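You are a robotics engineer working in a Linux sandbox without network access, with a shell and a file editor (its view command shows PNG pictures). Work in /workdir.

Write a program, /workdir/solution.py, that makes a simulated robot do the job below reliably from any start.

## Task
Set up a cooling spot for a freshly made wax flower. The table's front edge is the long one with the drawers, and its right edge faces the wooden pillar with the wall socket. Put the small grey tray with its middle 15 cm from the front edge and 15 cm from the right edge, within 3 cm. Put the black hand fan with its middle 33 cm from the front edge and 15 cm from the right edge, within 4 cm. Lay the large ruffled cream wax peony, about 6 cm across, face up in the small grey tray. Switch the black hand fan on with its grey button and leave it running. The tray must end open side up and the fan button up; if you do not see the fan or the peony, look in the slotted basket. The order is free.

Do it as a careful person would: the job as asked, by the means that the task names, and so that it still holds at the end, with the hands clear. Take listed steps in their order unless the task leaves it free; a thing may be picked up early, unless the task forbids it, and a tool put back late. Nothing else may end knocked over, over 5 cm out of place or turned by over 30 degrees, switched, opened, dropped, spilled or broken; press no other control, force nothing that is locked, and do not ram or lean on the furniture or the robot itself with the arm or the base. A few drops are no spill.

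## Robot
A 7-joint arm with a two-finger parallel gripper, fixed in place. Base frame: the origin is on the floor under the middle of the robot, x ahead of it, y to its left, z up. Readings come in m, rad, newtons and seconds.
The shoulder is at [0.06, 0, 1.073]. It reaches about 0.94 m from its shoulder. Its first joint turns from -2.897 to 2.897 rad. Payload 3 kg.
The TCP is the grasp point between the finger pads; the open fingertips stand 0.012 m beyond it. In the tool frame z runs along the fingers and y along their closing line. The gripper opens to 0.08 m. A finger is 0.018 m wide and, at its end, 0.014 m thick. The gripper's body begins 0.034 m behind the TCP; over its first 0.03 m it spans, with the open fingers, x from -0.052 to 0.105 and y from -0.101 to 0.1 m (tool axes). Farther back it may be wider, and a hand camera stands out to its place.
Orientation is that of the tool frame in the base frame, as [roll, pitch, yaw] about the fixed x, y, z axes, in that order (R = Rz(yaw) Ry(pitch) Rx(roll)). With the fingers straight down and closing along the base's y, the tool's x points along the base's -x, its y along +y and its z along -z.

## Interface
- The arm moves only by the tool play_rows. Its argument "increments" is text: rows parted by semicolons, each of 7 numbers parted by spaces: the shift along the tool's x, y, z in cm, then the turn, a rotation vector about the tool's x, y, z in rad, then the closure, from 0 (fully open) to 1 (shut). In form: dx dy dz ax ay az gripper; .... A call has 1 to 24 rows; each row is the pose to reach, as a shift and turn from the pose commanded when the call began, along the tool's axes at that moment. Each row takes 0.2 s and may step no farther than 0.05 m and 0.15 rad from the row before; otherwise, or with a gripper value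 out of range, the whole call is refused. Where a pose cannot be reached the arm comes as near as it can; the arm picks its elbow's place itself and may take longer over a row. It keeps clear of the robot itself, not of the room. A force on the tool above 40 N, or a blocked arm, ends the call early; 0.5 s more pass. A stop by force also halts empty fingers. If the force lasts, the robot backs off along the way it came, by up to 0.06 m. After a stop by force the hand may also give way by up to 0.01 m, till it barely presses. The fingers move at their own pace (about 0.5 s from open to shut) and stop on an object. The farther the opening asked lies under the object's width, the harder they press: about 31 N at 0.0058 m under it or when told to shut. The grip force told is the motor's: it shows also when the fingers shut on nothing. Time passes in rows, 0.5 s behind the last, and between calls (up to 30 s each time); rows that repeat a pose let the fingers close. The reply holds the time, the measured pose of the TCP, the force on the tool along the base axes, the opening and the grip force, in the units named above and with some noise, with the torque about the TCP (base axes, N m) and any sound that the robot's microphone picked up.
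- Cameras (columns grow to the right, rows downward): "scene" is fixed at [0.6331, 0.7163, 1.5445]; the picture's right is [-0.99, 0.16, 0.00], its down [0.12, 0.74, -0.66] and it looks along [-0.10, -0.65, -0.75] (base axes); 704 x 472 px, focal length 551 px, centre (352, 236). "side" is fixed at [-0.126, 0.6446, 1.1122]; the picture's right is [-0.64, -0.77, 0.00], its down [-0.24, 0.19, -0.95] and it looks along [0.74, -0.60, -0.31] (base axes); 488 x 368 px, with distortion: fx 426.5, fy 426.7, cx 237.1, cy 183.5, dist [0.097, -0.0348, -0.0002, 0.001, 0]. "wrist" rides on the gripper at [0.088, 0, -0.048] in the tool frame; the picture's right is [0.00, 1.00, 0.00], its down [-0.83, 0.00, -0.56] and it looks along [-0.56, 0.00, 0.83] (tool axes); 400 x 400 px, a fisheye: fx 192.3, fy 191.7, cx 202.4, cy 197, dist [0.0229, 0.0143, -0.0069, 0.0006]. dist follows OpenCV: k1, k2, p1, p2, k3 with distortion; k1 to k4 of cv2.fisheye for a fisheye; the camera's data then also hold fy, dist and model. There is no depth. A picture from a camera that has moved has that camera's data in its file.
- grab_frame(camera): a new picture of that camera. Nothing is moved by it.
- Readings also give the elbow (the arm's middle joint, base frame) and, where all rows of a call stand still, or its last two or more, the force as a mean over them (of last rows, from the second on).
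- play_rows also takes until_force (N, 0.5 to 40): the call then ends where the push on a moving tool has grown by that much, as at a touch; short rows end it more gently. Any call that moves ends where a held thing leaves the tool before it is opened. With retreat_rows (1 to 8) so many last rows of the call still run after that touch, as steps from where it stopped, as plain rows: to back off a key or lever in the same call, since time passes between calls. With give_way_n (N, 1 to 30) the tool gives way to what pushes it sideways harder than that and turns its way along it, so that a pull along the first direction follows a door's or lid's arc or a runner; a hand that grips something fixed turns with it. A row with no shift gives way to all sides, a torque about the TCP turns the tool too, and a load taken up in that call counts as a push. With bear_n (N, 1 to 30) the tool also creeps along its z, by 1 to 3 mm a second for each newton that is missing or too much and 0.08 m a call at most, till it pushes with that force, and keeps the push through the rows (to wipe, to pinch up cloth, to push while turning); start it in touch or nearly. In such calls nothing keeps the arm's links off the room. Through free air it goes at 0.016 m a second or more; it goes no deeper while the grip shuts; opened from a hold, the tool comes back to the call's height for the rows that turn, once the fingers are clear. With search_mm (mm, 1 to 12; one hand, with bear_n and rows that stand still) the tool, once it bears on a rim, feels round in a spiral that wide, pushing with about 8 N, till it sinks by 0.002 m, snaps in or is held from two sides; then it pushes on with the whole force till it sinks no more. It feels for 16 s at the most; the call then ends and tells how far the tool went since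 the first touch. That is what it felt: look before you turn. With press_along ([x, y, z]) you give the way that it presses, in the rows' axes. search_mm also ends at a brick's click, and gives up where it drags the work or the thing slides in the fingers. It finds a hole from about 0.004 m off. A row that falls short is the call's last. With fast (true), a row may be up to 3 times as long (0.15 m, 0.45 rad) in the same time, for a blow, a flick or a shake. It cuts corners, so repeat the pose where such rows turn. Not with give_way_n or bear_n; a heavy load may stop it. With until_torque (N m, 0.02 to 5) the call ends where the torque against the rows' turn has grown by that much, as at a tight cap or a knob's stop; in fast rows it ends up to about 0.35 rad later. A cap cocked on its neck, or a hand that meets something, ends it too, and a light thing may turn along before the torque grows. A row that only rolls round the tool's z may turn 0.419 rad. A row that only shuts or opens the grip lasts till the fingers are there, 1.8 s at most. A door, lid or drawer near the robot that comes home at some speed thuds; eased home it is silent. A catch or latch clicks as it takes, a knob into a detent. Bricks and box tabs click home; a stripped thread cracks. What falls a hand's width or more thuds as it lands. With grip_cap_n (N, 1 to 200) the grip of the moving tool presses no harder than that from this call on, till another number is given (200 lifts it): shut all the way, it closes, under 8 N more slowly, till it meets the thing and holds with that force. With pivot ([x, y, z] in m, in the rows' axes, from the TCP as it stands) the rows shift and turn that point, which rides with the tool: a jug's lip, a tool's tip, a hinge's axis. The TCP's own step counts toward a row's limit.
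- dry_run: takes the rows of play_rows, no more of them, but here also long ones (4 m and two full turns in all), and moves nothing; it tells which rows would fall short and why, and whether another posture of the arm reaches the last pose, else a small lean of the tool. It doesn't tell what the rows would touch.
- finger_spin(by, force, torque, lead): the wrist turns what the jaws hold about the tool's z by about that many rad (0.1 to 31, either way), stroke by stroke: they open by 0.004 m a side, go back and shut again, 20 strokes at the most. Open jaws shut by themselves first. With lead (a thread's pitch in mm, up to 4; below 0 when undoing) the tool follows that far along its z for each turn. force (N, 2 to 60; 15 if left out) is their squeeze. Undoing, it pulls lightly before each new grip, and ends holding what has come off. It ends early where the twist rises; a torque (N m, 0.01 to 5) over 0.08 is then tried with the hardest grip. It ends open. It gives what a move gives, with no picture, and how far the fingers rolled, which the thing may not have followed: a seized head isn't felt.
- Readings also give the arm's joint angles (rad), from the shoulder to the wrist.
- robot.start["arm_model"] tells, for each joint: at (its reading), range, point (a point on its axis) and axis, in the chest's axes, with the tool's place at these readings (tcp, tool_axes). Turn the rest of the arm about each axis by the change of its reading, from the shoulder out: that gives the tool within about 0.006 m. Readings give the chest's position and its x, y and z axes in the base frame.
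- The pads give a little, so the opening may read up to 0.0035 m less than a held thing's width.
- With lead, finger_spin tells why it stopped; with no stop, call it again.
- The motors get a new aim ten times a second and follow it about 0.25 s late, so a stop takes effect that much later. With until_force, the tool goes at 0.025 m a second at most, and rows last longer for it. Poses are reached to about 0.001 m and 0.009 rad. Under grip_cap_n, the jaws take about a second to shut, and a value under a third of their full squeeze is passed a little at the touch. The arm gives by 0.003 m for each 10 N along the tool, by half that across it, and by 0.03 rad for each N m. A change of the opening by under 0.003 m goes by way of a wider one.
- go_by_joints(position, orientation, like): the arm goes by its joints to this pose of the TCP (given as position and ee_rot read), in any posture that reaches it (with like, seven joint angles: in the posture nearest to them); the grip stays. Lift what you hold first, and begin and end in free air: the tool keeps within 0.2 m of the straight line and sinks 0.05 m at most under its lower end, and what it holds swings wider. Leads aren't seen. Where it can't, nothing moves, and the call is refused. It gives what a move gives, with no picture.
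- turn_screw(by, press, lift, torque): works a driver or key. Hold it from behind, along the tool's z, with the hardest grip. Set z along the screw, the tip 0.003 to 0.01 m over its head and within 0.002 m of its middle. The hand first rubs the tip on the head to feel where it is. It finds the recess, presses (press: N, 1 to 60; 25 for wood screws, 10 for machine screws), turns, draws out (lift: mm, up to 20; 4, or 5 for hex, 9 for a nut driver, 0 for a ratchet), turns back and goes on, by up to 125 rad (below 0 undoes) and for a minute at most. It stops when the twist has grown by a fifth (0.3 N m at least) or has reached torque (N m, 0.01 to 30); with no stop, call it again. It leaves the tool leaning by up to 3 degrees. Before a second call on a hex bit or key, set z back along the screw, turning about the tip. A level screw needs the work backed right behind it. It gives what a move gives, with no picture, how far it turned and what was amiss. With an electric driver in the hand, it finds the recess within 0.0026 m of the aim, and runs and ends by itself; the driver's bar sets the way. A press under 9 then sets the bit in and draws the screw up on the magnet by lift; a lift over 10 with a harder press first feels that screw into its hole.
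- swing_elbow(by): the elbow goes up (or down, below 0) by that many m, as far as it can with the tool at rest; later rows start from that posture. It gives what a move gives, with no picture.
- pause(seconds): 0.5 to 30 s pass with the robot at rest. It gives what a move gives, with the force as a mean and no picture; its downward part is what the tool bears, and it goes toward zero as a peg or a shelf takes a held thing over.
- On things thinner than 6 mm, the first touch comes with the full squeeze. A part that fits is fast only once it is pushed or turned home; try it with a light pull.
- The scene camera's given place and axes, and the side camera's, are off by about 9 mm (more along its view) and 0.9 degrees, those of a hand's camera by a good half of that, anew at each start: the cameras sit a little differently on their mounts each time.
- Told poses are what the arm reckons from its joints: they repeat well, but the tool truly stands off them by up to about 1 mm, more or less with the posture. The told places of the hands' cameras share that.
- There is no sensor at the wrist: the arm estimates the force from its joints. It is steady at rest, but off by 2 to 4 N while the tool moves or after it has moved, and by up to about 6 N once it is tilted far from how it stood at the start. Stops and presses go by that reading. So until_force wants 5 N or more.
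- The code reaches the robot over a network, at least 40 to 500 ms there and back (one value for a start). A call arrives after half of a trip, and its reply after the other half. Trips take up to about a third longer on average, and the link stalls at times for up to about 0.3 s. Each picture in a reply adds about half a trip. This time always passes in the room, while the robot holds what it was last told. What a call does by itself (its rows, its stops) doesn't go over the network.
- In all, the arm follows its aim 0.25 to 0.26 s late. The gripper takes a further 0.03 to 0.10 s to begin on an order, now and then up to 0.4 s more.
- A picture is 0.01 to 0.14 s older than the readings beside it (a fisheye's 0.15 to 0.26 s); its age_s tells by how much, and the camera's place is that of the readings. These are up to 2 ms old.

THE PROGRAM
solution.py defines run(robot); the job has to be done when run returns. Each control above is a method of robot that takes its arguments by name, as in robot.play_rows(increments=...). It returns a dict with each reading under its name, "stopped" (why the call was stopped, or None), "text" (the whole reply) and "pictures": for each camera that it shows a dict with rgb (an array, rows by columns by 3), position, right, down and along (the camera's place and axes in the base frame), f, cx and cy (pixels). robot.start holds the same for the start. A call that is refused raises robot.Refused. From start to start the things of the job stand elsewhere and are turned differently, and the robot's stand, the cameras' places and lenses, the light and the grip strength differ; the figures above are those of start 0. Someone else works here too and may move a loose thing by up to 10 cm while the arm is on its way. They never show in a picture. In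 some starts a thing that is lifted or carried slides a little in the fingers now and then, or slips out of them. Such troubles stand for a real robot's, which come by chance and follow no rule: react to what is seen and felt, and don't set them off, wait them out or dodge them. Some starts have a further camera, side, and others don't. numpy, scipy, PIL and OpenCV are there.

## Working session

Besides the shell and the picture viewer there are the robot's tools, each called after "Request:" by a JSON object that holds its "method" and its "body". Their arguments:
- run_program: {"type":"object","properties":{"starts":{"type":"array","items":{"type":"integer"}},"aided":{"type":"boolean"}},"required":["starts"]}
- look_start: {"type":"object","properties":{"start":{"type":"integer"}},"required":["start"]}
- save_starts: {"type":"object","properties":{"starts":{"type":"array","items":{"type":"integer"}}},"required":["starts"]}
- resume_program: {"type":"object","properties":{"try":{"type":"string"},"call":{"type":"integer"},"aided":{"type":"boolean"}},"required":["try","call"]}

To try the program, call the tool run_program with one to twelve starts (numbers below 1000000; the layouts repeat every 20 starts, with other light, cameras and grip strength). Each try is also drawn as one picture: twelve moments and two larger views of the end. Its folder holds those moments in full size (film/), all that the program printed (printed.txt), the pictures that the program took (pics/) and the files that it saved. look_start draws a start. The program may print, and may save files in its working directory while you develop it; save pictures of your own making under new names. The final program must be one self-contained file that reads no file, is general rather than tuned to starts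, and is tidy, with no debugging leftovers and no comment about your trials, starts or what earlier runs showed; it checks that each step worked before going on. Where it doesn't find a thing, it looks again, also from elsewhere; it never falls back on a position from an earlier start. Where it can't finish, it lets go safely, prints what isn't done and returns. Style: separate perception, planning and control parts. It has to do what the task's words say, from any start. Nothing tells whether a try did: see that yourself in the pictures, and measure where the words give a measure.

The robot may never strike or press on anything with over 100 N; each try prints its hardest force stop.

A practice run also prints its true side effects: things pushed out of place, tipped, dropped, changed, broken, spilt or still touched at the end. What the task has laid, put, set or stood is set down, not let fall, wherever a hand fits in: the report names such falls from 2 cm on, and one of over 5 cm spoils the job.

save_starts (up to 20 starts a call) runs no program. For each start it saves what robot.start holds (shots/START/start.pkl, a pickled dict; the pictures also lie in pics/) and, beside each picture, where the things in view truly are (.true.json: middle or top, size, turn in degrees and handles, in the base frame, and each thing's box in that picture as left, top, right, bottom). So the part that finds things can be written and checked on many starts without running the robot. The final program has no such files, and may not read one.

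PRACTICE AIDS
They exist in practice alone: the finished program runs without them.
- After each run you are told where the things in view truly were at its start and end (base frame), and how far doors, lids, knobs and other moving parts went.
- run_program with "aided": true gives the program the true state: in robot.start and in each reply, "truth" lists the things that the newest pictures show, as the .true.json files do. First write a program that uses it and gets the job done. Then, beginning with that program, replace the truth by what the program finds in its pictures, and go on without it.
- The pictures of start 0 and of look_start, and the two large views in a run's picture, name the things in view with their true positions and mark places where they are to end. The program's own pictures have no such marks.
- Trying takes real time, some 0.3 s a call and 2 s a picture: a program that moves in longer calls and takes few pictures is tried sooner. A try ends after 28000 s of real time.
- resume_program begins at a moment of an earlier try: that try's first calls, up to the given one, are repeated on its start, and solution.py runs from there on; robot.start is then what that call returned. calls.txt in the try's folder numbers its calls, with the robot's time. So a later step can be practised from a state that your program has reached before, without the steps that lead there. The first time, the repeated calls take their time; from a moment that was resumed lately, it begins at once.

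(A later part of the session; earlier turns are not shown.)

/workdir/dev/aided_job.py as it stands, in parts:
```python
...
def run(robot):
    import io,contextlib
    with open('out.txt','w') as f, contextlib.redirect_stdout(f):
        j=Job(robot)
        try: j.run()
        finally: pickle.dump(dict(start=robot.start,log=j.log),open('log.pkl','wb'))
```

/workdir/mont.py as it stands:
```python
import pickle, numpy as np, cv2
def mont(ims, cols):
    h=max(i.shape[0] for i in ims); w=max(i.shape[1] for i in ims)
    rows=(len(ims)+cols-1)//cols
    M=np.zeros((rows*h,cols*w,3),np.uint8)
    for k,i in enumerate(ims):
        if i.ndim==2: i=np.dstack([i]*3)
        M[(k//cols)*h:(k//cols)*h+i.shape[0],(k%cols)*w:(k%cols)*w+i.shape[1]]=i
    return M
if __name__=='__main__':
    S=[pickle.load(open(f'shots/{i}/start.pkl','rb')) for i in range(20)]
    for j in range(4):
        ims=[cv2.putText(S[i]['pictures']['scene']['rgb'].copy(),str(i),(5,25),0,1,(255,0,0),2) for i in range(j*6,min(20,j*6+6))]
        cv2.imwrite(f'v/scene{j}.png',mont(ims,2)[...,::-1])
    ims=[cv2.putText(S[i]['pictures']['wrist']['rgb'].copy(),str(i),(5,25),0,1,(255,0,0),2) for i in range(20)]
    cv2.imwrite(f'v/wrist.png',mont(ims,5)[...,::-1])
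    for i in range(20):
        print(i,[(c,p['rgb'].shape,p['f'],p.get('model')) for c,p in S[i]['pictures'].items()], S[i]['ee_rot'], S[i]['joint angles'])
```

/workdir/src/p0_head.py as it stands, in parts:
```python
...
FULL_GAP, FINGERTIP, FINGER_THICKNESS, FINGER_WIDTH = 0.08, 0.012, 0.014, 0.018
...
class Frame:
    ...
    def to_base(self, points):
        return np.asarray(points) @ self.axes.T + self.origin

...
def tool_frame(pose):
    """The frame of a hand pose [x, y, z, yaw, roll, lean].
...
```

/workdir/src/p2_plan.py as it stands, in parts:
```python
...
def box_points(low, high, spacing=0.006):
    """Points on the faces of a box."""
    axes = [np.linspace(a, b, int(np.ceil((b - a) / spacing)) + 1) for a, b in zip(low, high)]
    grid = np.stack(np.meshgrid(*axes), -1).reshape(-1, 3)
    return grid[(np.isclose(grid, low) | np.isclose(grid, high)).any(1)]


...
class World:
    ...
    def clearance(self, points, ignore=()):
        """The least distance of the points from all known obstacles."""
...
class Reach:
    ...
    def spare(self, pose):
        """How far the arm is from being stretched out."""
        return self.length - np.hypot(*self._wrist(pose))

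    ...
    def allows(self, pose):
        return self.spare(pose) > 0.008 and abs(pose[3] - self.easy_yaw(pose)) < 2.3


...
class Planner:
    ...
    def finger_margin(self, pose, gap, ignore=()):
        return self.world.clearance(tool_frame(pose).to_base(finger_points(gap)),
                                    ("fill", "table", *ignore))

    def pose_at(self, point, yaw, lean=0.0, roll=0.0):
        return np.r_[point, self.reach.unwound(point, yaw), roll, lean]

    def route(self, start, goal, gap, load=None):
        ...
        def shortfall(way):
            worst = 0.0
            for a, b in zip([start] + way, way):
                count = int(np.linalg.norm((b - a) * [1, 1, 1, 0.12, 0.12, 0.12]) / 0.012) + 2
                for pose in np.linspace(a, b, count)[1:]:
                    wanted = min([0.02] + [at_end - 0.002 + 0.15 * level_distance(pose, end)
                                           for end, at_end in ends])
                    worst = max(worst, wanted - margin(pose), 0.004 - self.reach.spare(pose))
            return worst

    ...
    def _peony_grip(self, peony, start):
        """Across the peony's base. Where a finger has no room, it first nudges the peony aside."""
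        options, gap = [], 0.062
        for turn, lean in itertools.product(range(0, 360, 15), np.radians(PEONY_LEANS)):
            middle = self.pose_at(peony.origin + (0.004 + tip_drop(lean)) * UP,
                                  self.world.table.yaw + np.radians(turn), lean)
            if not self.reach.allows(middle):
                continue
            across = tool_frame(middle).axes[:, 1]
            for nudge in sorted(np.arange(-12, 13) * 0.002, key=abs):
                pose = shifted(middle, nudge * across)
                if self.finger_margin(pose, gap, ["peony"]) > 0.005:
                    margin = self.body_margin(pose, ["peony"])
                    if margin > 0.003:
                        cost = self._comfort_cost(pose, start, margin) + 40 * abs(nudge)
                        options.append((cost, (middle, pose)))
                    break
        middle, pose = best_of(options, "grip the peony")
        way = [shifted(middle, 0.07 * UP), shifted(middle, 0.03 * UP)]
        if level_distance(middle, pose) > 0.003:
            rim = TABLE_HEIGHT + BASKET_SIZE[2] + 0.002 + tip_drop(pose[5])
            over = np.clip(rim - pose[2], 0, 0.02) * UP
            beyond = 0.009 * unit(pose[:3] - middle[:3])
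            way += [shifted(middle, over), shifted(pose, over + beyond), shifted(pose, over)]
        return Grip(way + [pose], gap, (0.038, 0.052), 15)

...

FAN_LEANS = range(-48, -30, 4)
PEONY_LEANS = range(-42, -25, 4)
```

```bash
cd /workdir; sed -n '/== fan/,$p' runs/007_start0/out.txt | head -40 | sed 's/  */ /g' | cut -c1-260; echo; sed -n '/== fan/,$p' runs/007_start1/out.txt | sed 's/  */ /g'| cut -c1-260
```

```text
== fan
 46.2 [ 0.754 0.309 0.914 2.618 0. -0.5 ] err [-0.149 0.093 -0.487] [2.5, -0.3, 2.9] 0.0777 0.1 [0.342, 0.733, 0.18, 1.484, -0.782, 0.803, -1.634] 
 48.0 [ 0.737 0.239 0.93 2.618 0. -0.25 ] err [0.457 0.506 0.079] [0.2, -0.4, 1.3] 0.0777 0.1 [0.103, 0.623, 0.321, 1.614, -0.522, 0.829, -1.93] 
 51.5 [ 0.812 0.291 0.914 3.142 0. -0.838] err [-0.015 0.189 -0.018] [3.4, 0.9, 2.6] 0.0737 0.0 [0.354, 0.796, -0.037, 1.477, -1.293, 0.23, -1.611] 
 52.9 [ 0.812 0.291 0.877 3.142 0. -0.838] err [-0.115 -0.411 -0.118] [2.2, 1.4, 3.7] 0.0737 0.2 [0.386, 0.869, -0.087, 1.433, -1.363, 0.199, -1.508] 
 56.3 [ 0.812 0.291 0.849 3.142 0. -0.838] err [0.285 0.589 0.482] [3.4, 0.1, 3.9] 0.0737 0.0 [0.405, 0.932, -0.115, 1.389, -1.407, 0.182, -1.442] 
 57.8 [ 0.812 0.291 0.849 3.143 -0.001 -0.837] err [ 0.242 -0.405 0.241] [3.2, 0.1, 4.2] 0.0531 30.9 [0.414, 0.93, -0.127, 1.389, -1.421, 0.185, -1.417] 
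 59.5 [ 0.813 0.291 0.886 3.14 0.001 -0.84 ] err [-0.579 -0.003 -0.579] [2.7, 0.7, 1.7] 0.0531 31.1 [0.391, 0.852, -0.089, 1.443, -1.358, 0.208, -1.511] 
 63.7 [ 0.643 0.248 0.819 2.666 0.002 -0.843] err [-0.025 0.041 0.3 ] [2.4, -0.4, 1.6] 0.0531 31.3 [0.665, 0.604, -0.187, 1.998, -1.525, 0.583, -0.778] 
TRUTH fan [0.801, 0.242, 0.832] -> [0.61, 0.21, 0.802] -130.0 0
 68.1 [ 0.643 0.248 0.797 2.666 0.002 -0.843] err [0.275 0.441 4.1 ] [2.5, -0.1, 3.4] 0.0531 30.9 [0.665, 0.648, -0.188, 1.976, -1.548, 0.578, -0.74] stopped in row 18: the force on the tool changed by as much as was asked; the commanded pose now lies on the r
 69.6 [ 0.643 0.249 0.801 2.669 0.002 -0.845] err [-0.1 -0.8 -0.3] [3.1, -0.1, 4.7] 0.0742 0.1 [0.665, 0.648, -0.188, 1.977, -1.552, 0.578, -0.738] 
 71.2 [ 0.643 0.248 0.871 2.669 0.002 -0.845] err [ 0.05 -0.8 0.55] [2.4, 0.0, 1.8] 0.0742 0.1 [0.651, 0.482, -0.175, 2.051, -1.452, 0.602, -0.895] 
TRUTH fan [0.61, 0.21, 0.802] -> [0.61, 0.21, 0.783] -130.0 0
== fan
 73.1 [ 0.563 0.277 0.866 2.618 0. -0.5 ] err [ 0.551 0.493 -0.087] [3.4, 0.6, 1.9] 0.0742 0.1 [0.55, 0.363, -0.003, 2.204, -0.963, 0.536, -1.23] 
 74.9 [ 0.546 0.207 0.882 2.618 0. -0.25 ] err [-0.243 0.106 -0.421] [2.0, 1.2, 1.1] 0.0742 0.0 [0.293, 0.222, 0.113, 2.377, -0.534, 0.447, -1.745] 
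== peony
 77.4 [ 0.752 0.196 0.917 2.618 0. -0.5 ] err [-0.149 -0.607 -0.587] [1.8, -0.6, 2.3] 0.0742 0.0 [0.309, 0.578, 0.003, 1.745, -0.703, 0.585, -1.754] 
 79.3 [ 0.735 0.126 0.933 2.618 0. -0.25 ] err [0.157 0.006 0.079] [0.1, 1.0, 0.6] 0.0742 0.1 [0.051, 0.497, 0.173, 1.799, -0.384, 0.696, -2.143] 
 81.9 [ 0.799 0.129 0.9 3.142 0. -0.733] err [-0.5 0.4 0.16] [1.8, -0.4, 2.2] 0.0621 0.0 [0.267, 0.689, -0.215, 1.765, -0.929, -0.045, -2.047] 
 83.4 [ 0.799 0.129 0.86 3.142 0. -0.733] err [ 0.5 -0.4 0.46] [1.1, -0.8, 2.8] 0.0621 0.0 [0.367, 0.798, -0.351, 1.721, -0.941, -0.136, -1.951] 
 87.4 [ 0.799 0.11 0.847 3.142 0. -0.733] err [-0.3 -0.133 0.26 ] [3.7, 1.7, 2.2] 0.0623 0.1 [0.368, 0.833, -0.394, 1.717, -0.948, -0.187, -1.936] 
 91.2 [ 0.799 0.115 0.83 3.142 0. -0.733] err [ 0. 0. -0.24] [2.9, -0.5, 3.7] 0.0621 0.0 [0.412, 0.883, -0.44, 1.691, -0.932, -0.204, -1.909] 
 97.2 [ 0.799 0.115 0.83 3.141 0.003 -0.733] err [-0.1 -0.3 -0.12] [2.4, -0.2, 3.7] 0.0499 14.5 [0.407, 0.883, -0.436, 1.693, -0.932, -0.209, -1.911] 
TRUTH peony [0.799, 0.129, 0.826] -> [0.797, 0.116, 0.827] -70.0 2
 99.6 [ 0.799 0.115 0.864 3.143 0.002 -0.733] err [ 0.35 -0.15 -0.56] [2.6, 1.3, 0.5] 0.049 14.2 [0.326, 0.784, -0.33, 1.728, -0.97, -0.136, -1.955] 
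 102.9 [ 0.567 0.173 0.888 1.944 0.001 -0.733] err [-0.352 0.647 0.12 ] [2.6, -1.0, -0.2] 0.0493 15.4 [1.237, 0.45, -0.749, 2.19, -0.586, 0.833, -0.977] 
 105.8 [ 0.428 0.209 0.799 1.225 0.001 -0.733] err [ 2.971 2.841 41.9 ] [0.9, -1.5, 5.6] 0.0597 0.6 [1.319, 0.496, -0.648, 2.199, -0.131, 1.168, -0.475] click stopped in row 11: the force on the tool passed its limit at 46 N (the readings are from after the st
TROUBLE stopped in row 11: the force on the tool passed its limit at 46 N (the readings are from after the stop); the commanded pose is now the measured one
TRUTH tray [0.43, 0.21, 0.766] -> [0.434, 0.21, 0.766] -110.0 0
TRUTH fan [0.61, 0.21, 0.783] -> [0.55, 0.238, 0.784] -111.0 0
TRUTH peony [0.797, 0.116, 0.827] -> [0.435, 0.213, 0.838] -177.0 5
TRUTH basket [0.781, 0.213, 0.795] -> [0.533, 0.193, 0.816] 160.0 5
 107.8 [ 0.431 0.211 0.841 1.22 -0.044 -0.744] err [-0.2 -0.3 0.9] [-0.8, -1.0, 0.9] 0.0551 0.0 [1.318, 0.489, -0.648, 2.204, -0.131, 1.166, -0.48] 
 109.4 [ 0.431 0.211 0.911 1.219 -0.041 -0.741] err [ 0.2 -0.95 -0.15] [-0.2, -1.9, -0.9] 0.0551 0.0 [1.346, 0.319, -0.686, 2.197, -0.216, 1.321, -0.466] 
TRUTH peony [0.433, 0.213, 0.838] -> [0.44, 0.209, 0.846] -177.0 1
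TRUTH basket [0.531, 0.193, 0.816] -> [0.534, 0.192, 0.815] 160.0 1
== peony
 111.5 [ 0.44 0.303 0.937 1.571 0. -0.5 ] err [-0.1 -0.115 -0.287] [0.7, -1.9, 0.6] 0.0551 0.0 [1.356, 0.236, -0.581, 2.162, -0.244, 1.15, -0.668] 

== fan
 47.6 [ 0.222 0.801 0.914 3.403 0. -0.5 ] err [-0.835 0.161 -0.287] [1.4, 0.2, -0.1] 0.0776 0.2 [1.407, 0.998, 0.087, 1.0, -0.627, 1.035, -1.663] 
 49.6 [ 0.281 0.761 0.93 3.403 0. -0.25 ] err [-0.396 0.579 -0.121] [1.7, 0.3, 1.7] 0.0776 0.1 [1.199, 0.901, 0.215, 1.107, -0.447, 1.061, -1.878] 
 53.2 [ 0.297 0.851 0.914 3.927 0. -0.838] err [-0.145 0.043 0.282] [3.1, 1.0, -0.3] 0.0736 0.1 [1.326, 1.079, -0.023, 1.007, -0.932, 0.471, -1.878] 
 54.8 [ 0.297 0.851 0.877 3.927 0. -0.838] err [ 0.155 -0.257 -0.318] [3.8, 1.6, 0.8] 0.0736 0.1 [1.335, 1.154, -0.045, 0.962, -0.949, 0.447, -1.838] 
 58.3 [ 0.297 0.851 0.849 3.927 0. -0.838] err [-0.045 -0.257 -0.318] [3.0, 1.6, -0.7] 0.0736 0.0 [1.339, 1.22, -0.056, 0.909, -0.956, 0.435, -1.817] 
 59.8 [ 0.297 0.851 0.849 3.926 0.001 -0.839] err [-0.123 -0.028 0.041] [4.0, 1.4, -0.7] 0.0532 37.3 [1.335, 1.22, -0.051, 0.911, -0.951, 0.431, -1.822] 
 61.9 [ 0.297 0.851 0.886 3.926 -0.003 -0.837] err [0.239 0.286 0.021] [3.3, 2.6, -2.1] 0.0532 38.3 [1.351, 1.136, -0.075, 0.977, -0.892, 0.435, -1.866] 
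 64.0 [ 0.199 0.698 0.819 3.629 -0.006 -0.836] err [ 68.358 110.009 93.9 ] [3.2, 1.2, 1.4] 0.0 26.8 [1.459, 0.894, -0.171, 1.319, -1.005, 0.431, -1.611] stopped in row 7: the held thing left the tool; the commanded pose is now the measured one
TROUBLE stopped in row 7: the held thing left the tool; the commanded pose is now the measured one
TRUTH fan [0.324, 0.809, 0.831] -> [0.317, 0.818, 0.831] -61.0 0
 66.2 [ 0.267 0.808 0.912 3.844 -0.01 -0.839] err [ 2.3 -0.7 -1.6] [2.1, 1.5, 0.9] 0.0742 0.1 [1.457, 0.897, -0.171, 1.319, -1.004, 0.433, -1.613] 
 67.9 [ 0.268 0.808 0.982 3.842 -0.009 -0.839] err [ 1.25 -0.75 -1.7 ] [3.7, 2.0, 0.0] 0.0742 0.1 [1.426, 0.78, -0.108, 1.349, -0.949, 0.503, -1.728] 
== fan
 70.3 [ 0.237 0.794 0.93 3.927 0. -0.25 ] err [ 1.078 -0.29 0.279] [1.9, 2.9, 0.5] 0.0742 0.1 [1.204, 0.948, 0.291, 1.061, -0.45, 0.984, -2.356] 
 72.3 [ 0.293 0.738 0.93 3.927 0. -0.25 ] err [-0.19 -0.022 -0.321] [2.5, 0.0, 1.2] 0.0742 0.1 [1.052, 0.773, 0.309, 1.379, -0.445, 0.833, -2.402] 
```

```bash
cd /workdir; python3 - <<'E'
s=open('src/p2_plan.py').read()
s=s.replace('''    def pose_at(self''','''    def jaw_margin(self, pose, gap, name):
        """How far other things stay from the space through which the jaws shut on this one."""
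        swept = box_points((-FINGER_WIDTH / 2, -gap / 2, FINGERTIP), (FINGER_WIDTH / 2, gap / 2, FINGERTIP), 0.003)
        return self.world.clearance(tool_frame(pose).to_base(swept), ("fill", "table", name))

    def pose_at(self''')
s=s.replace('''if self.finger_margin(pose, gap, ["peony"]) > 0.005:''','''if min(self.finger_margin(pose, gap, ["peony"]), self.jaw_margin(pose, gap, "peony")) > 0.005:''')
s=s.replace("FAN_LEANS = range(-48, -30, 4)","FAN_LEANS = range(-56, 37, 4)").replace("PEONY_LEANS = range(-42, -25, 4)","PEONY_LEANS = range(-42, 25, 6)").replace("self.spare(pose) > 0.008","self.spare(pose) > 0.005").replace("0.004 - self.reach.spare","0.002 - self.reach.spare")
open('src/p2_plan.py','w').write(s)
s=open('dev/aided_job.py').read()
s=s.replace("        finally:","        except Trouble as e: print('FAILED',e)\n        finally:")
open('dev/aided_job.py','w').write(s)
E
cat src/p0_head.py src/p2_plan.py src/p3_ctrl.py dev/aided_job.py > solution.py
```

```text
(no output)
```

Request:
{"method": "run_program", "body": {"starts": [2,3,4,5,6,7,8,10], "aided": true}}

```text
start 2: the program ran to its end; ended at 140 s after 87 calls; force stops 0; side effects: none; picture: runs/008_start2/film.png
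truly, at the start (base frame, m): small weighing tray middle [0.491, 0.48, 0.766], turned -109.0 degrees; white desk top top [0.49, 0.35, 0.76], turned -90.0 degrees; black hand fan middle [0.801, 0.342, 0.831], turned -103.0 degrees; large wax peony middle [0.799, 0.229, 0.826], turned -70.0 degrees; small weighing tray top [0.491, 0.48, 0.763], turned -109.0 degrees; black hand fan button middle [0.802, 0.348, 0.829], slid to -0.0 (shut 0.0, open 0.002)
truly, at the end (base frame, m): small weighing tray middle [0.428, 0.312, 0.766], turned -110.0 degrees; white desk top top [0.49, 0.35, 0.76], turned -90.0 degrees; black hand fan middle [0.61, 0.311, 0.783], turned -110.0 degrees; large wax peony middle [0.427, 0.312, 0.778], turned 0.0 degrees; small weighing tray top [0.428, 0.312, 0.763], turned -110.0 degrees; black hand fan button middle [0.612, 0.316, 0.781], slid to -0.0 (shut 0.0, open 0.002); black hand fan rotor middle [0.627, 0.358, 0.796], turned to 41077.5 degrees (shut 0.0, open 360.0); blue hand fan button middle [0.761, 0.337, 0.808], slid to -0.0 (shut 0.0, open 0.002); blue hand fan rotor middle [0.759, 0.385, 0.803], turned to 0.0 degrees (shut 0.0, open 360.0); blue hand fan middle [0.761, 0.346, 0.792], turned -87.0 degrees; small five-petal silicone mould middle [0.759, 0.242, 0.798], turned -90.0 degrees; stick box middle [0.76, 0.273, 0.775], turned -90.0 degrees; slotted basket middle [0.781, 0.312, 0.795], turned -90.0 degrees; seven-petal silicone mould middle [0.634, 0.498, 0.771], turned -75.0 degrees; wick box middle [0.812, 0.339, 0.786], turned -90.0 degrees; wick tab box middle [0.812, 0.229, 0.788], turned -90.0 degrees
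truly, parts that move: black hand fan button slides from 0 (shut) to 2 (open) mm: -0 at the start, -0 to 1 on the way, -0 at the end; tare button slides from 0 (shut) to 2 (open) mm: -0 at the start, -0 to -0 on the way, -0 at the end; scale power button slides from 0 (shut) to 2 (open) mm: -0 at the start, -0 to -0 on the way, -0 at the end; blue hand fan button slides from 0 (shut) to 2 (open) mm: -0 at the start, -0 to -0 on the way, -0 at the end; blue hand fan rotor turns from 0 (shut) to 360 (open) degrees: 0 at the start, 0 to 0 on the way, 0 at the end; black hand fan rotor turns from 0 (shut) to 360 (open) degrees: 0 at the start, 0 to 41077.5 on the way, 41077.5 at the end; lockable drawer slides from 0 (shut) to 330 (open) mm: 0 at the start, 0 to 0 on the way, 0 at the end

start 3: the program ran to its end; ended at 163 s after 87 calls; force stops 0; side effects: none; picture: runs/008_start3/film.png
truly, at the start (base frame, m): small weighing tray middle [0.482, 0.407, 0.766], turned -109.0 degrees; white desk top top [0.49, 0.3, 0.76], turned -90.0 degrees; black hand fan middle [0.801, 0.292, 0.831], turned -103.0 degrees; large wax peony middle [0.799, 0.179, 0.826], turned -70.0 degrees; small weighing tray top [0.482, 0.407, 0.763], turned -109.0 degrees
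truly, at the end (base frame, m): small weighing tray middle [0.431, 0.26, 0.766], turned -110.0 degrees; white desk top top [0.49, 0.3, 0.76], turned -90.0 degrees; black hand fan middle [0.61, 0.261, 0.783], turned -110.0 degrees; large wax peony middle [0.433, 0.261, 0.778], turned 0.0 degrees; small weighing tray top [0.431, 0.26, 0.763], turned -110.0 degrees; black hand fan button middle [0.612, 0.266, 0.781], slid to -0.0 (shut 0.0, open 0.002); black hand fan rotor middle [0.628, 0.308, 0.796], turned to 56568.3 degrees (shut 0.0, open 360.0); blue hand fan button middle [0.762, 0.287, 0.808], slid to -0.0 (shut 0.0, open 0.002); blue hand fan rotor middle [0.759, 0.335, 0.803], turned to -0.0 degrees (shut 0.0, open 360.0); blue hand fan middle [0.761, 0.296, 0.792], turned -87.0 degrees; small five-petal silicone mould middle [0.76, 0.192, 0.798], turned -90.0 degrees; stick box middle [0.76, 0.223, 0.775], turned -90.0 degrees; slotted basket middle [0.781, 0.262, 0.795], turned -90.0 degrees; seven-petal silicone mould middle [0.634, 0.448, 0.771], turned -75.0 degrees; wick box middle [0.812, 0.289, 0.786], turned -90.0 degrees; wick tab box middle [0.812, 0.179, 0.788], turned -90.0 degrees
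truly, parts that move: tare button slides from 0 (shut) to 2 (open) mm: -0 at the start, -0 to -0 on the way, -0 at the end; scale power button slides from 0 (shut) to 2 (open) mm: -0 at the start, -0 to -0 on the way, -0 at the end; drawer lock turns from 0 (shut) to 90 (open) degrees: -0 at the start, -0 to -0 on the way, -0 at the end; lockable drawer slides from 0 (shut) to 330 (open) mm: 0 at the start, 0 to 0 on the way, 0 at the end; blue hand fan rotor turns from 0 (shut) to 360 (open) degrees: 0 at the start, 0 to 0 on the way, -0 at the end; black hand fan button slides from 0 (shut) to 2 (open) mm: -0 at the start, -0 to 1.1 on the way, -0 at the end; blue hand fan button slides from 0 (shut) to 2 (open) mm: -0 at the start, -0 to -0 on the way, -0 at the end; black hand fan rotor turns from 0 (shut) to 360 (open) degrees: 0 at the start, 0 to 56568.3 on the way, 56568.3 at the end

start 4: the program ran to its end; ended at 195 s after 105 calls; force stops 0; side effects: none; picture: runs/008_start4/film.png
truly, at the start (base frame, m): small weighing tray middle [0.49, 0.35, 0.766], turned -109.0 degrees; white desk top top [0.49, 0.25, 0.76], turned -90.0 degrees; black hand fan middle [0.801, 0.242, 0.831], turned -103.0 degrees; large wax peony middle [0.799, 0.129, 0.826], turned -70.0 degrees; small weighing tray top [0.49, 0.35, 0.763], turned -109.0 degrees; black hand fan button middle [0.802, 0.248, 0.829], slid to -0.0 (shut 0.0, open 0.002); small five-petal silicone mould middle [0.76, 0.142, 0.798], turned -90.0 degrees; blue hand fan button middle [0.762, 0.237, 0.808], slid to -0.0 (shut 0.0, open 0.002); stick box middle [0.76, 0.173, 0.775], turned -90.0 degrees; blue hand fan middle [0.761, 0.246, 0.792], turned -87.0 degrees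; blue hand fan rotor middle [0.759, 0.285, 0.803], turned to 0.0 degrees (shut 0.0, open 360.0); tare button middle [0.45, 0.454, 0.783], slid to -0.0 (shut 0.0, open 0.002); slotted basket middle [0.781, 0.212, 0.795], turned -90.0 degrees; seven-petal silicone mould middle [0.634, 0.398, 0.771], turned -75.0 degrees; wick tab box middle [0.812, 0.129, 0.788], turned -90.0 degrees; scale power button middle [0.556, 0.455, 0.784], slid to -0.0 (shut 0.0, open 0.002)
truly, at the end (base frame, m): small weighing tray middle [0.43, 0.21, 0.766], turned -110.0 degrees; white desk top top [0.49, 0.25, 0.76], turned -90.0 degrees; black hand fan middle [0.613, 0.209, 0.783], turned -120.0 degrees; large wax peony middle [0.431, 0.211, 0.778], turned 0.0 degrees; small weighing tray top [0.43, 0.21, 0.763], turned -110.0 degrees; black hand fan button middle [0.615, 0.214, 0.781], slid to -0.0 (shut 0.0, open 0.002); black hand fan rotor middle [0.637, 0.252, 0.796], turned to 56568.4 degrees (shut 0.0, open 360.0); blue hand fan button middle [0.762, 0.237, 0.808], slid to -0.0 (shut 0.0, open 0.002); blue hand fan rotor middle [0.759, 0.285, 0.803], turned to 0.0 degrees (shut 0.0, open 360.0); blue hand fan middle [0.761, 0.246, 0.792], turned -87.0 degrees; small five-petal silicone mould middle [0.76, 0.142, 0.798], turned -90.0 degrees; stick box middle [0.76, 0.173, 0.775], turned -90.0 degrees; slotted basket middle [0.781, 0.212, 0.795], turned -90.0 degrees; seven-petal silicone mould middle [0.634, 0.398, 0.771], turned -75.0 degrees; wick box middle [0.811, 0.239, 0.786], turned -90.0 degrees; wick tab box middle [0.812, 0.129, 0.788], turned -90.0 degrees
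truly, parts that move: black hand fan button slides from 0 (shut) to 2 (open) mm: -0 at the start, -0 to 1.1 on the way, -0 at the end; blue hand fan button slides from 0 (shut) to 2 (open) mm: -0 at the start, -0 to -0 on the way, -0 at the end; blue hand fan rotor turns from 0 (shut) to 360 (open) degrees: 0 at the start, 0 to 0 on the way, 0 at the end; tare button slides from 0 (shut) to 2 (open) mm: -0 at the start, -0 to -0 on the way, -0 at the end; scale power button slides from 0 (shut) to 2 (open) mm: -0 at the start, -0 to -0 on the way, -0 at the end; black hand fan rotor turns from 0 (shut) to 360 (open) degrees: 0 at the start, 0 to 56568.4 on the way, 56568.4 at the end; lockable drawer slides from 0 (shut) to 330 (open) mm: 0 at the start, 0 to 0 on the way, 0 at the end

start 5: the program ran to its end; ended at 160 s after 93 calls; force stops 0; side effects: none; picture: runs/008_start5/film.png
truly, at the start (base frame, m): small weighing tray middle [0.497, 0.427, 0.766], turned -109.0 degrees; white desk top top [0.49, 0.3, 0.76], turned -90.0 degrees; black hand fan middle [0.801, 0.292, 0.831], turned -103.0 degrees; large wax peony middle [0.799, 0.179, 0.826], turned -70.0 degrees; small weighing tray top [0.497, 0.427, 0.763], turned -109.0 degrees
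truly, at the end (base frame, m): small weighing tray middle [0.427, 0.26, 0.766], turned -110.0 degrees; white desk top top [0.49, 0.3, 0.76], turned -90.0 degrees; black hand fan middle [0.61, 0.261, 0.783], turned -110.0 degrees; large wax peony middle [0.426, 0.26, 0.778], turned 0.0 degrees; small weighing tray top [0.427, 0.26, 0.763], turned -110.0 degrees; black hand fan button middle [0.612, 0.267, 0.781], slid to -0.0 (shut 0.0, open 0.002); black hand fan rotor middle [0.627, 0.308, 0.796], turned to 51715.8 degrees (shut 0.0, open 360.0); blue hand fan button middle [0.761, 0.287, 0.808], slid to -0.0 (shut 0.0, open 0.002); blue hand fan rotor middle [0.759, 0.335, 0.803], turned to 0.0 degrees (shut 0.0, open 360.0); blue hand fan middle [0.761, 0.296, 0.792], turned -87.0 degrees; small five-petal silicone mould middle [0.759, 0.192, 0.798], turned -90.0 degrees; stick box middle [0.76, 0.223, 0.775], turned -90.0 degrees; slotted basket middle [0.781, 0.262, 0.795], turned -90.0 degrees; seven-petal silicone mould middle [0.634, 0.448, 0.771], turned -75.0 degrees; wick box middle [0.812, 0.289, 0.786], turned -90.0 degrees; wick tab box middle [0.812, 0.179, 0.788], turned -90.0 degrees
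truly, parts that move: tare button slides from 0 (shut) to 2 (open) mm: -0 at the start, -0 to -0 on the way, -0 at the end; scale power button slides from 0 (shut) to 2 (open) mm: -0 at the start, -0 to -0 on the way, -0 at the end; drawer lock turns from 0 (shut) to 90 (open) degrees: -0 at the start, -0 to -0 on the way, -0 at the end; lockable drawer slides from 0 (shut) to 330 (open) mm: 0 at the start, 0 to 0 on the way, 0 at the end; blue hand fan button slides from 0 (shut) to 2 (open) mm: -0 at the start, -0 to -0 on the way, -0 at the end; blue hand fan rotor turns from 0 (shut) to 360 (open) degrees: 0 at the start, 0 to 0 on the way, 0 at the end; black hand fan button slides from 0 (shut) to 2 (open) mm: -0 at the start, -0 to 1 on the way, -0 at the end; black hand fan rotor turns from 0 (shut) to 360 (open) degrees: 0 at the start, 0 to 51715.8 on the way, 51715.8 at the end

start 6: the program ran to its end; ended at 167 s after 87 calls; force stops 0; side effects: none; picture: runs/008_start6/film.png
truly, at the start (base frame, m): small weighing tray middle [0.517, 0.41, 0.766], turned -109.0 degrees; white desk top top [0.49, 0.3, 0.76], turned -90.0 degrees; black hand fan middle [0.801, 0.292, 0.831], turned -103.0 degrees; large wax peony middle [0.799, 0.179, 0.826], turned -70.0 degrees; small weighing tray top [0.517, 0.41, 0.763], turned -109.0 degrees; black hand fan button middle [0.802, 0.298, 0.829], slid to -0.0 (shut 0.0, open 0.002); tare button middle [0.45, 0.504, 0.783], slid to -0.0 (shut 0.0, open 0.002); scale power button middle [0.556, 0.505, 0.784], slid to -0.0 (shut 0.0, open 0.002); drawer lock middle [0.296, 0.48, 0.712], turned to -0.0 degrees (shut 0.0, open 90.0); seven-petal silicone mould middle [0.634, 0.448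, 0.771], turned -75.0 degrees; digital scale middle [0.5, 0.603, 0.78], turned 0.0 degrees
truly, at the end (base frame, m): small weighing tray middle [0.431, 0.26, 0.766], turned -110.0 degrees; white desk top top [0.49, 0.3, 0.76], turned -90.0 degrees; black hand fan middle [0.61, 0.261, 0.783], turned -110.0 degrees; large wax peony middle [0.43, 0.261, 0.778], turned 0.0 degrees; small weighing tray top [0.431, 0.26, 0.763], turned -110.0 degrees; black hand fan button middle [0.612, 0.266, 0.781], slid to -0.0 (shut 0.0, open 0.002); black hand fan rotor middle [0.628, 0.308, 0.796], turned to 58434.7 degrees (shut 0.0, open 360.0); blue hand fan button middle [0.762, 0.287, 0.808], slid to -0.0 (shut 0.0, open 0.002); blue hand fan rotor middle [0.759, 0.335, 0.803], turned to 0.0 degrees (shut 0.0, open 360.0); blue hand fan middle [0.761, 0.296, 0.792], turned -87.0 degrees; small five-petal silicone mould middle [0.76, 0.192, 0.798], turned -90.0 degrees; stick box middle [0.76, 0.223, 0.775], turned -90.0 degrees; slotted basket middle [0.781, 0.262, 0.795], turned -90.0 degrees; seven-petal silicone mould middle [0.634, 0.448, 0.771], turned -75.0 degrees; wick box middle [0.812, 0.289, 0.786], turned -90.0 degrees; wick tab box middle [0.812, 0.179, 0.788], turned -90.0 degrees
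truly, parts that move: black hand fan button slides from 0 (shut) to 2 (open) mm: -0 at the start, -0 to 1.1 on the way, -0 at the end; tare button slides from 0 (shut) to 2 (open) mm: -0 at the start, -0 to -0 on the way, -0 at the end; scale power button slides from 0 (shut) to 2 (open) mm: -0 at the start, -0 to -0 on the way, -0 at the end; drawer lock turns from 0 (shut) to 90 (open) degrees: -0 at the start, -0 to -0 on the way, -0 at the end; blue hand fan button slides from 0 (shut) to 2 (open) mm: -0 at the start, -0 to -0 on the way, -0 at the end; blue hand fan rotor turns from 0 (shut) to 360 (open) degrees: 0 at the start, 0 to 0 on the way, 0 at the end; black hand fan rotor turns from 0 (shut) to 360 (open) degrees: 0 at the start, 0 to 58434.7 on the way, 58434.7 at the end; lockable drawer slides from 0 (shut) to 330 (open) mm: 0 at the start, 0 to 0 on the way, 0 at the end

start 7: the program ran to its end; ended at 185 s after 106 calls; force stops 0; side effects: none; picture: runs/008_start7/film.png
truly, at the start (base frame, m): small weighing tray middle [0.516, 0.356, 0.766], turned -109.0 degrees; white desk top top [0.49, 0.25, 0.76], turned -90.0 degrees; black hand fan middle [0.801, 0.242, 0.831], turned -103.0 degrees; large wax peony middle [0.799, 0.129, 0.826], turned -70.0 degrees; small weighing tray top [0.516, 0.356, 0.763], turned -109.0 degrees; black hand fan button middle [0.802, 0.247, 0.829], slid to -0.0 (shut 0.0, open 0.002); tare button middle [0.45, 0.454, 0.783], slid to -0.0 (shut 0.0, open 0.002); scale power button middle [0.556, 0.455, 0.784], slid to -0.0 (shut 0.0, open 0.002); seven-petal silicone mould middle [0.634, 0.398, 0.771], turned -75.0 degrees; blue hand fan button middle [0.762, 0.237, 0.808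], slid to -0.0 (shut 0.0, open 0.002); blue hand fan rotor middle [0.759, 0.285, 0.803], turned to 0.0 degrees (shut 0.0, open 360.0); small five-petal silicone mould middle [0.76, 0.142, 0.798], turned -90.0 degrees; blue hand fan middle [0.761, 0.246, 0.792], turned -87.0 degrees; stick box middle [0.76, 0.173, 0.775], turned -90.0 degrees; slotted basket middle [0.781, 0.212, 0.795], turned -90.0 degrees; black hand fan rotor middle [0.812, 0.291, 0.844], turned to 0.0 degrees (shut 0.0, open 360.0)
truly, at the end (base frame, m): small weighing tray middle [0.431, 0.211, 0.766], turned -110.0 degrees; white desk top top [0.49, 0.25, 0.76], turned -90.0 degrees; black hand fan middle [0.607, 0.213, 0.783], turned -122.0 degrees; large wax peony middle [0.431, 0.209, 0.778], turned -10.0 degrees; small weighing tray top [0.431, 0.211, 0.763], turned -110.0 degrees; black hand fan button middle [0.61, 0.218, 0.781], slid to -0.0 (shut 0.0, open 0.002); black hand fan rotor middle [0.634, 0.255, 0.796], turned to 49102.8 degrees (shut 0.0, open 360.0); blue hand fan button middle [0.762, 0.237, 0.808], slid to -0.0 (shut 0.0, open 0.002); blue hand fan rotor middle [0.759, 0.285, 0.803], turned to 0.0 degrees (shut 0.0, open 360.0); blue hand fan middle [0.761, 0.246, 0.792], turned -87.0 degrees; small five-petal silicone mould middle [0.76, 0.142, 0.798], turned -90.0 degrees; stick box middle [0.76, 0.173, 0.775], turned -90.0 degrees; slotted basket middle [0.781, 0.212, 0.795], turned -90.0 degrees; seven-petal silicone mould middle [0.634, 0.398, 0.771], turned -75.0 degrees; wick box middle [0.812, 0.243, 0.786], turned -90.0 degrees; wick tab box middle [0.81, 0.135, 0.788], turned -90.0 degrees
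truly, parts that move: black hand fan button slides from 0 (shut) to 2 (open) mm: -0 at the start, -0 to 1.1 on the way, -0 at the end; tare button slides from 0 (shut) to 2 (open) mm: -0 at the start, -0 to -0 on the way, -0 at the end; scale power button slides from 0 (shut) to 2 (open) mm: -0 at the start, -0 to -0 on the way, -0 at the end; blue hand fan button slides from 0 (shut) to 2 (open) mm: -0 at the start, -0 to -0 on the way, -0 at the end; blue hand fan rotor turns from 0 (shut) to 360 (open) degrees: 0 at the start, 0 to 0 on the way, 0 at the end; black hand fan rotor turns from 0 (shut) to 360 (open) degrees: 0 at the start, 0 to 49102.8 on the way, 49102.8 at the end

start 8: the program ran to its end; ended at 158 s after 102 calls; force stops 0; side effects: none; picture: runs/008_start8/film.png
truly, at the start (base frame, m): small weighing tray middle [0.552, 0.408, 0.766], turned -109.0 degrees; white desk top top [0.54, 0.3, 0.76], turned -90.0 degrees; black hand fan middle [0.851, 0.292, 0.831], turned -103.0 degrees; large wax peony middle [0.849, 0.179, 0.826], turned -70.0 degrees; small weighing tray top [0.552, 0.408, 0.763], turned -109.0 degrees; black hand fan button middle [0.852, 0.298, 0.829], slid to -0.0 (shut 0.0, open 0.002); tare button middle [0.5, 0.504, 0.783], slid to -0.0 (shut 0.0, open 0.002); drawer lock middle [0.346, 0.48, 0.712], turned to -0.0 degrees (shut 0.0, open 90.0); digital scale middle [0.55, 0.603, 0.78], turned 0.0 degrees; scale power button middle [0.606, 0.505, 0.784], slid to -0.0 (shut 0.0, open 0.002); lockable drawer middle [0.494, 0.484, 0.64], slid to 0.0 (shut 0.0, open 0.33); seven-petal silicone mould middle [0.684, 0.448, 0.771], turned -75.0 degrees
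truly, at the end (base frame, m): small weighing tray middle [0.481, 0.26, 0.766], turned -110.0 degrees; white desk top top [0.54, 0.3, 0.76], turned -90.0 degrees; black hand fan middle [0.66, 0.261, 0.783], turned -120.0 degrees; large wax peony middle [0.481, 0.26, 0.778], turned -1.0 degrees; small weighing tray top [0.481, 0.26, 0.763], turned -110.0 degrees; black hand fan button middle [0.663, 0.266, 0.781], slid to -0.0 (shut 0.0, open 0.002); black hand fan rotor middle [0.685, 0.305, 0.796], turned to 50596.0 degrees (shut 0.0, open 360.0); blue hand fan button middle [0.811, 0.287, 0.808], slid to -0.0 (shut 0.0, open 0.002); blue hand fan rotor middle [0.809, 0.335, 0.803], turned to 0.0 degrees (shut 0.0, open 360.0); blue hand fan middle [0.811, 0.296, 0.792], turned -87.0 degrees; small five-petal silicone mould middle [0.809, 0.192, 0.798], turned -90.0 degrees; stick box middle [0.809, 0.223, 0.775], turned -90.0 degrees; slotted basket middle [0.831, 0.262, 0.795], turned -90.0 degrees; seven-petal silicone mould middle [0.684, 0.448, 0.771], turned -75.0 degrees; wick box middle [0.86, 0.289, 0.786], turned -90.0 degrees; wick tab box middle [0.862, 0.179, 0.788], turned -90.0 degrees
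truly, parts that move: black hand fan button slides from 0 (shut) to 2 (open) mm: -0 at the start, -0 to 1.1 on the way, -0 at the end; tare button slides from 0 (shut) to 2 (open) mm: -0 at the start, -0 to -0 on the way, -0 at the end; drawer lock turns from 0 (shut) to 90 (open) degrees: -0 at the start, -0 to -0 on the way, -0 at the end; scale power button slides from 0 (shut) to 2 (open) mm: -0 at the start, -0 to -0 on the way, -0 at the end; lockable drawer slides from 0 (shut) to 330 (open) mm: 0 at the start, 0 to 0 on the way, 0 at the end; blue hand fan button slides from 0 (shut) to 2 (open) mm: -0 at the start, -0 to -0 on the way, -0 at the end; blue hand fan rotor turns from 0 (shut) to 360 (open) degrees: 0 at the start, 0 to 0 on the way, 0 at the end; black hand fan rotor turns from 0 (shut) to 360 (open) degrees: 0 at the start, 0 to 50596 on the way, 50596 at the end

start 10: the program ran to its end; ended at 154 s after 87 calls; force stops 0; side effects: none; picture: runs/008_start10/film.png
truly, at the start (base frame, m): small weighing tray middle [0.511, 0.367, 0.766], turned -109.0 degrees; white desk top top [0.49, 0.25, 0.76], turned -90.0 degrees; black hand fan middle [0.801, 0.242, 0.831], turned -103.0 degrees; large wax peony middle [0.799, 0.129, 0.826], turned -70.0 degrees; small weighing tray top [0.511, 0.367, 0.763], turned -109.0 degrees; black hand fan button middle [0.802, 0.248, 0.829], slid to -0.0 (shut 0.0, open 0.002); tare button middle [0.45, 0.454, 0.783], slid to -0.0 (shut 0.0, open 0.002); small five-petal silicone mould middle [0.76, 0.142, 0.798], turned -90.0 degrees
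truly, at the end (base frame, m): small weighing tray middle [0.431, 0.211, 0.766], turned -110.0 degrees; white desk top top [0.49, 0.25, 0.76], turned -90.0 degrees; black hand fan middle [0.611, 0.211, 0.783], turned -120.0 degrees; large wax peony middle [0.43, 0.212, 0.778], turned -1.0 degrees; small weighing tray top [0.431, 0.211, 0.763], turned -110.0 degrees; black hand fan button middle [0.613, 0.216, 0.781], slid to -0.0 (shut 0.0, open 0.002); black hand fan rotor middle [0.636, 0.254, 0.796], turned to 49662.8 degrees (shut 0.0, open 360.0); blue hand fan button middle [0.762, 0.237, 0.808], slid to -0.0 (shut 0.0, open 0.002); blue hand fan rotor middle [0.759, 0.285, 0.803], turned to 0.0 degrees (shut 0.0, open 360.0); blue hand fan middle [0.761, 0.246, 0.792], turned -87.0 degrees; small five-petal silicone mould middle [0.76, 0.142, 0.798], turned -90.0 degrees; stick box middle [0.76, 0.173, 0.775], turned -90.0 degrees; slotted basket middle [0.781, 0.212, 0.795], turned -90.0 degrees; seven-petal silicone mould middle [0.634, 0.398, 0.771], turned -75.0 degrees; wick box middle [0.812, 0.239, 0.786], turned -90.0 degrees; wick tab box middle [0.812, 0.129, 0.788], turned -90.0 degrees
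truly, parts that move: black hand fan button slides from 0 (shut) to 2 (open) mm: -0 at the start, -0 to 1 on the way, -0 at the end; tare button slides from 0 (shut) to 2 (open) mm: -0 at the start, -0 to -0 on the way, -0 at the end; scale power button slides from 0 (shut) to 2 (open) mm: -0 at the start, -0 to -0 on the way, -0 at the end; blue hand fan button slides from 0 (shut) to 2 (open) mm: -0 at the start, -0 to -0 on the way, -0 at the end; blue hand fan rotor turns from 0 (shut) to 360 (open) degrees: 0 at the start, 0 to 0 on the way, 0 at the end; drawer lock turns from 0 (shut) to 90 (open) degrees: -0 at the start, -0 to -0 on the way, -0 at the end; black hand fan rotor turns from 0 (shut) to 360 (open) degrees: 0 at the start, 0 to 49662.8 on the way, 49662.8 at the end; lockable drawer slides from 0 (shut) to 330 (open) mm: 0 at the start, 0 to 0 on the way, 0 at the end
```

```bash
cd /workdir; for i in 4 5 7 8; do echo "#### $i"; grep -n "TRUTH\|TROUBLE\|==\|left the\|thud" runs/008_start$i/out.txt | sed 's/  */ /g' | cut -c1-150; done
```

```text
#### 4
5:== tray
14:TRUTH tray [0.49, 0.351, 0.766] -> [0.431, 0.209, 0.784] -110.0 0
18:TRUTH tray [0.431, 0.209, 0.784] -> [0.43, 0.21, 0.766] -110.0 0
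19:== tray
22:== fan
30: 70.0 [0.812 0.291 0.886 0.001 0.003 0.489] err [-0.029 0.597 -0.58 ] [-0.3, -0.5, -1.0] 0.0 17.9 [0.719, 0.908, -0.424, 1.424, 0.223, 0.424, 0.333
31:TROUBLE stopped in row 5: the held thing left the tool; the commanded pose is now the measured one
32:TRUTH fan [0.801, 0.243, 0.831] -> [0.803, 0.246, 0.831] -106.0 0
35:== fan
46:TRUTH fan [0.803, 0.247, 0.831] -> [0.609, 0.21, 0.801] -119.0 0
50:TRUTH fan [0.609, 0.21, 0.801] -> [0.61, 0.21, 0.783] -119.0 0
51:== fan
54:== peony
64:TRUTH peony [0.799, 0.129, 0.826] -> [0.798, 0.143, 0.826] -68.0 1
68:TRUTH peony [0.798, 0.143, 0.826] -> [0.432, 0.21, 0.794] 0.0 6
72:TRUTH peony [0.432, 0.21, 0.794] -> [0.431, 0.211, 0.778] 0.0 0
73:== peony
83:TRUTH fan [0.61, 0.21, 0.783] -> [0.613, 0.209, 0.783] -120.0 0
#### 5
5:== tray
9:TRUTH tray [0.497, 0.427, 0.766] -> [0.44, 0.394, 0.766] -111.0 0
10:== tray
19:TRUTH tray [0.44, 0.394, 0.766] -> [0.429, 0.26, 0.784] -110.0 0
23:TRUTH tray [0.429, 0.26, 0.784] -> [0.429, 0.259, 0.766] -110.0 0
24:== tray
27:== fan
37:TRUTH fan [0.801, 0.291, 0.831] -> [0.61, 0.261, 0.801] -110.0 0
41:TRUTH fan [0.61, 0.261, 0.801] -> [0.61, 0.261, 0.783] -110.0 0
42:== fan
45:== peony
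55:TRUTH peony [0.799, 0.179, 0.826] -> [0.798, 0.191, 0.826] -66.0 0
59:TRUTH peony [0.798, 0.191, 0.826] -> [0.428, 0.259, 0.795] 0.0 0
63:TRUTH peony [0.428, 0.259, 0.795] -> [0.426, 0.26, 0.778] 0.0 0
64:== peony
#### 7
5:== tray
14:TRUTH tray [0.516, 0.356, 0.766] -> [0.429, 0.211, 0.781] -110.0 1
18:TRUTH tray [0.429, 0.211, 0.781] -> [0.43, 0.211, 0.766] -110.0 0
19:== tray
22:== fan
32:TRUTH fan [0.801, 0.242, 0.831] -> [0.609, 0.211, 0.802] -122.0 0
36:TRUTH fan [0.609, 0.211, 0.802] -> [0.61, 0.211, 0.783] -122.0 0
37:== fan
40:== peony
50:TRUTH peony [0.799, 0.129, 0.826] -> [0.798, 0.141, 0.826] -67.0 1
52: 116.3 [ 0.567 0.187 0.887 0.727 -0.001 0.211] err [143.391 -26.011 1.299] [-0.1, -0.6, 0.4] 0.0156 0.0 [0.531, 0.534, -0.298, 1.908, 0.305, 0.524,
53:TROUBLE stopped in row 9: the held thing left the tool; the commanded pose is now the measured one
54:TRUTH peony [0.798, 0.141, 0.826] -> [0.802, 0.159, 0.825] -73.0 11
57:== peony
66:TRUTH peony [0.802, 0.159, 0.825] -> [0.805, 0.16, 0.826] -67.0 15
70:TRUTH peony [0.805, 0.16, 0.826] -> [0.43, 0.21, 0.803] -10.0 15
74:TRUTH peony [0.43, 0.21, 0.803] -> [0.431, 0.209, 0.778] -10.0 0
75:== peony
85:TRUTH fan [0.61, 0.211, 0.783] -> [0.607, 0.213, 0.783] -122.0 0
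#### 8
5:== tray
14:TRUTH tray [0.552, 0.408, 0.766] -> [0.48, 0.26, 0.784] -110.0 0
18:TRUTH tray [0.48, 0.26, 0.784] -> [0.481, 0.26, 0.766] -110.0 0
19:== tray
22:== fan
30: 61.0 [ 0.685 0.304 0.818 2.67 -0.002 -0.911] err [177.559 36.686 67.2 ] [-0.9, 0.1, -0.5] 0.0 19.8 [0.771, 1.164, -0.585, 1.127, -0.435, 0.29, -1.
31:TROUBLE stopped in row 1: the held thing left the tool; the commanded pose is now the measured one
32:TRUTH fan [0.851, 0.292, 0.831] -> [0.852, 0.298, 0.831] -105.0 0
35:== fan
44:TRUTH fan [0.852, 0.297, 0.831] -> [0.66, 0.261, 0.801] -120.0 0
48:TRUTH fan [0.66, 0.261, 0.801] -> [0.66, 0.261, 0.783] -120.0 0
49:== fan
52:== peony
61:TRUTH peony [0.849, 0.179, 0.826] -> [0.848, 0.191, 0.826] -67.0 1
65:TRUTH peony [0.848, 0.191, 0.826] -> [0.481, 0.259, 0.794] -1.0 6
69:TRUTH peony [0.481, 0.259, 0.794] -> [0.481, 0.26, 0.778] -1.0 0
70:== peony
```

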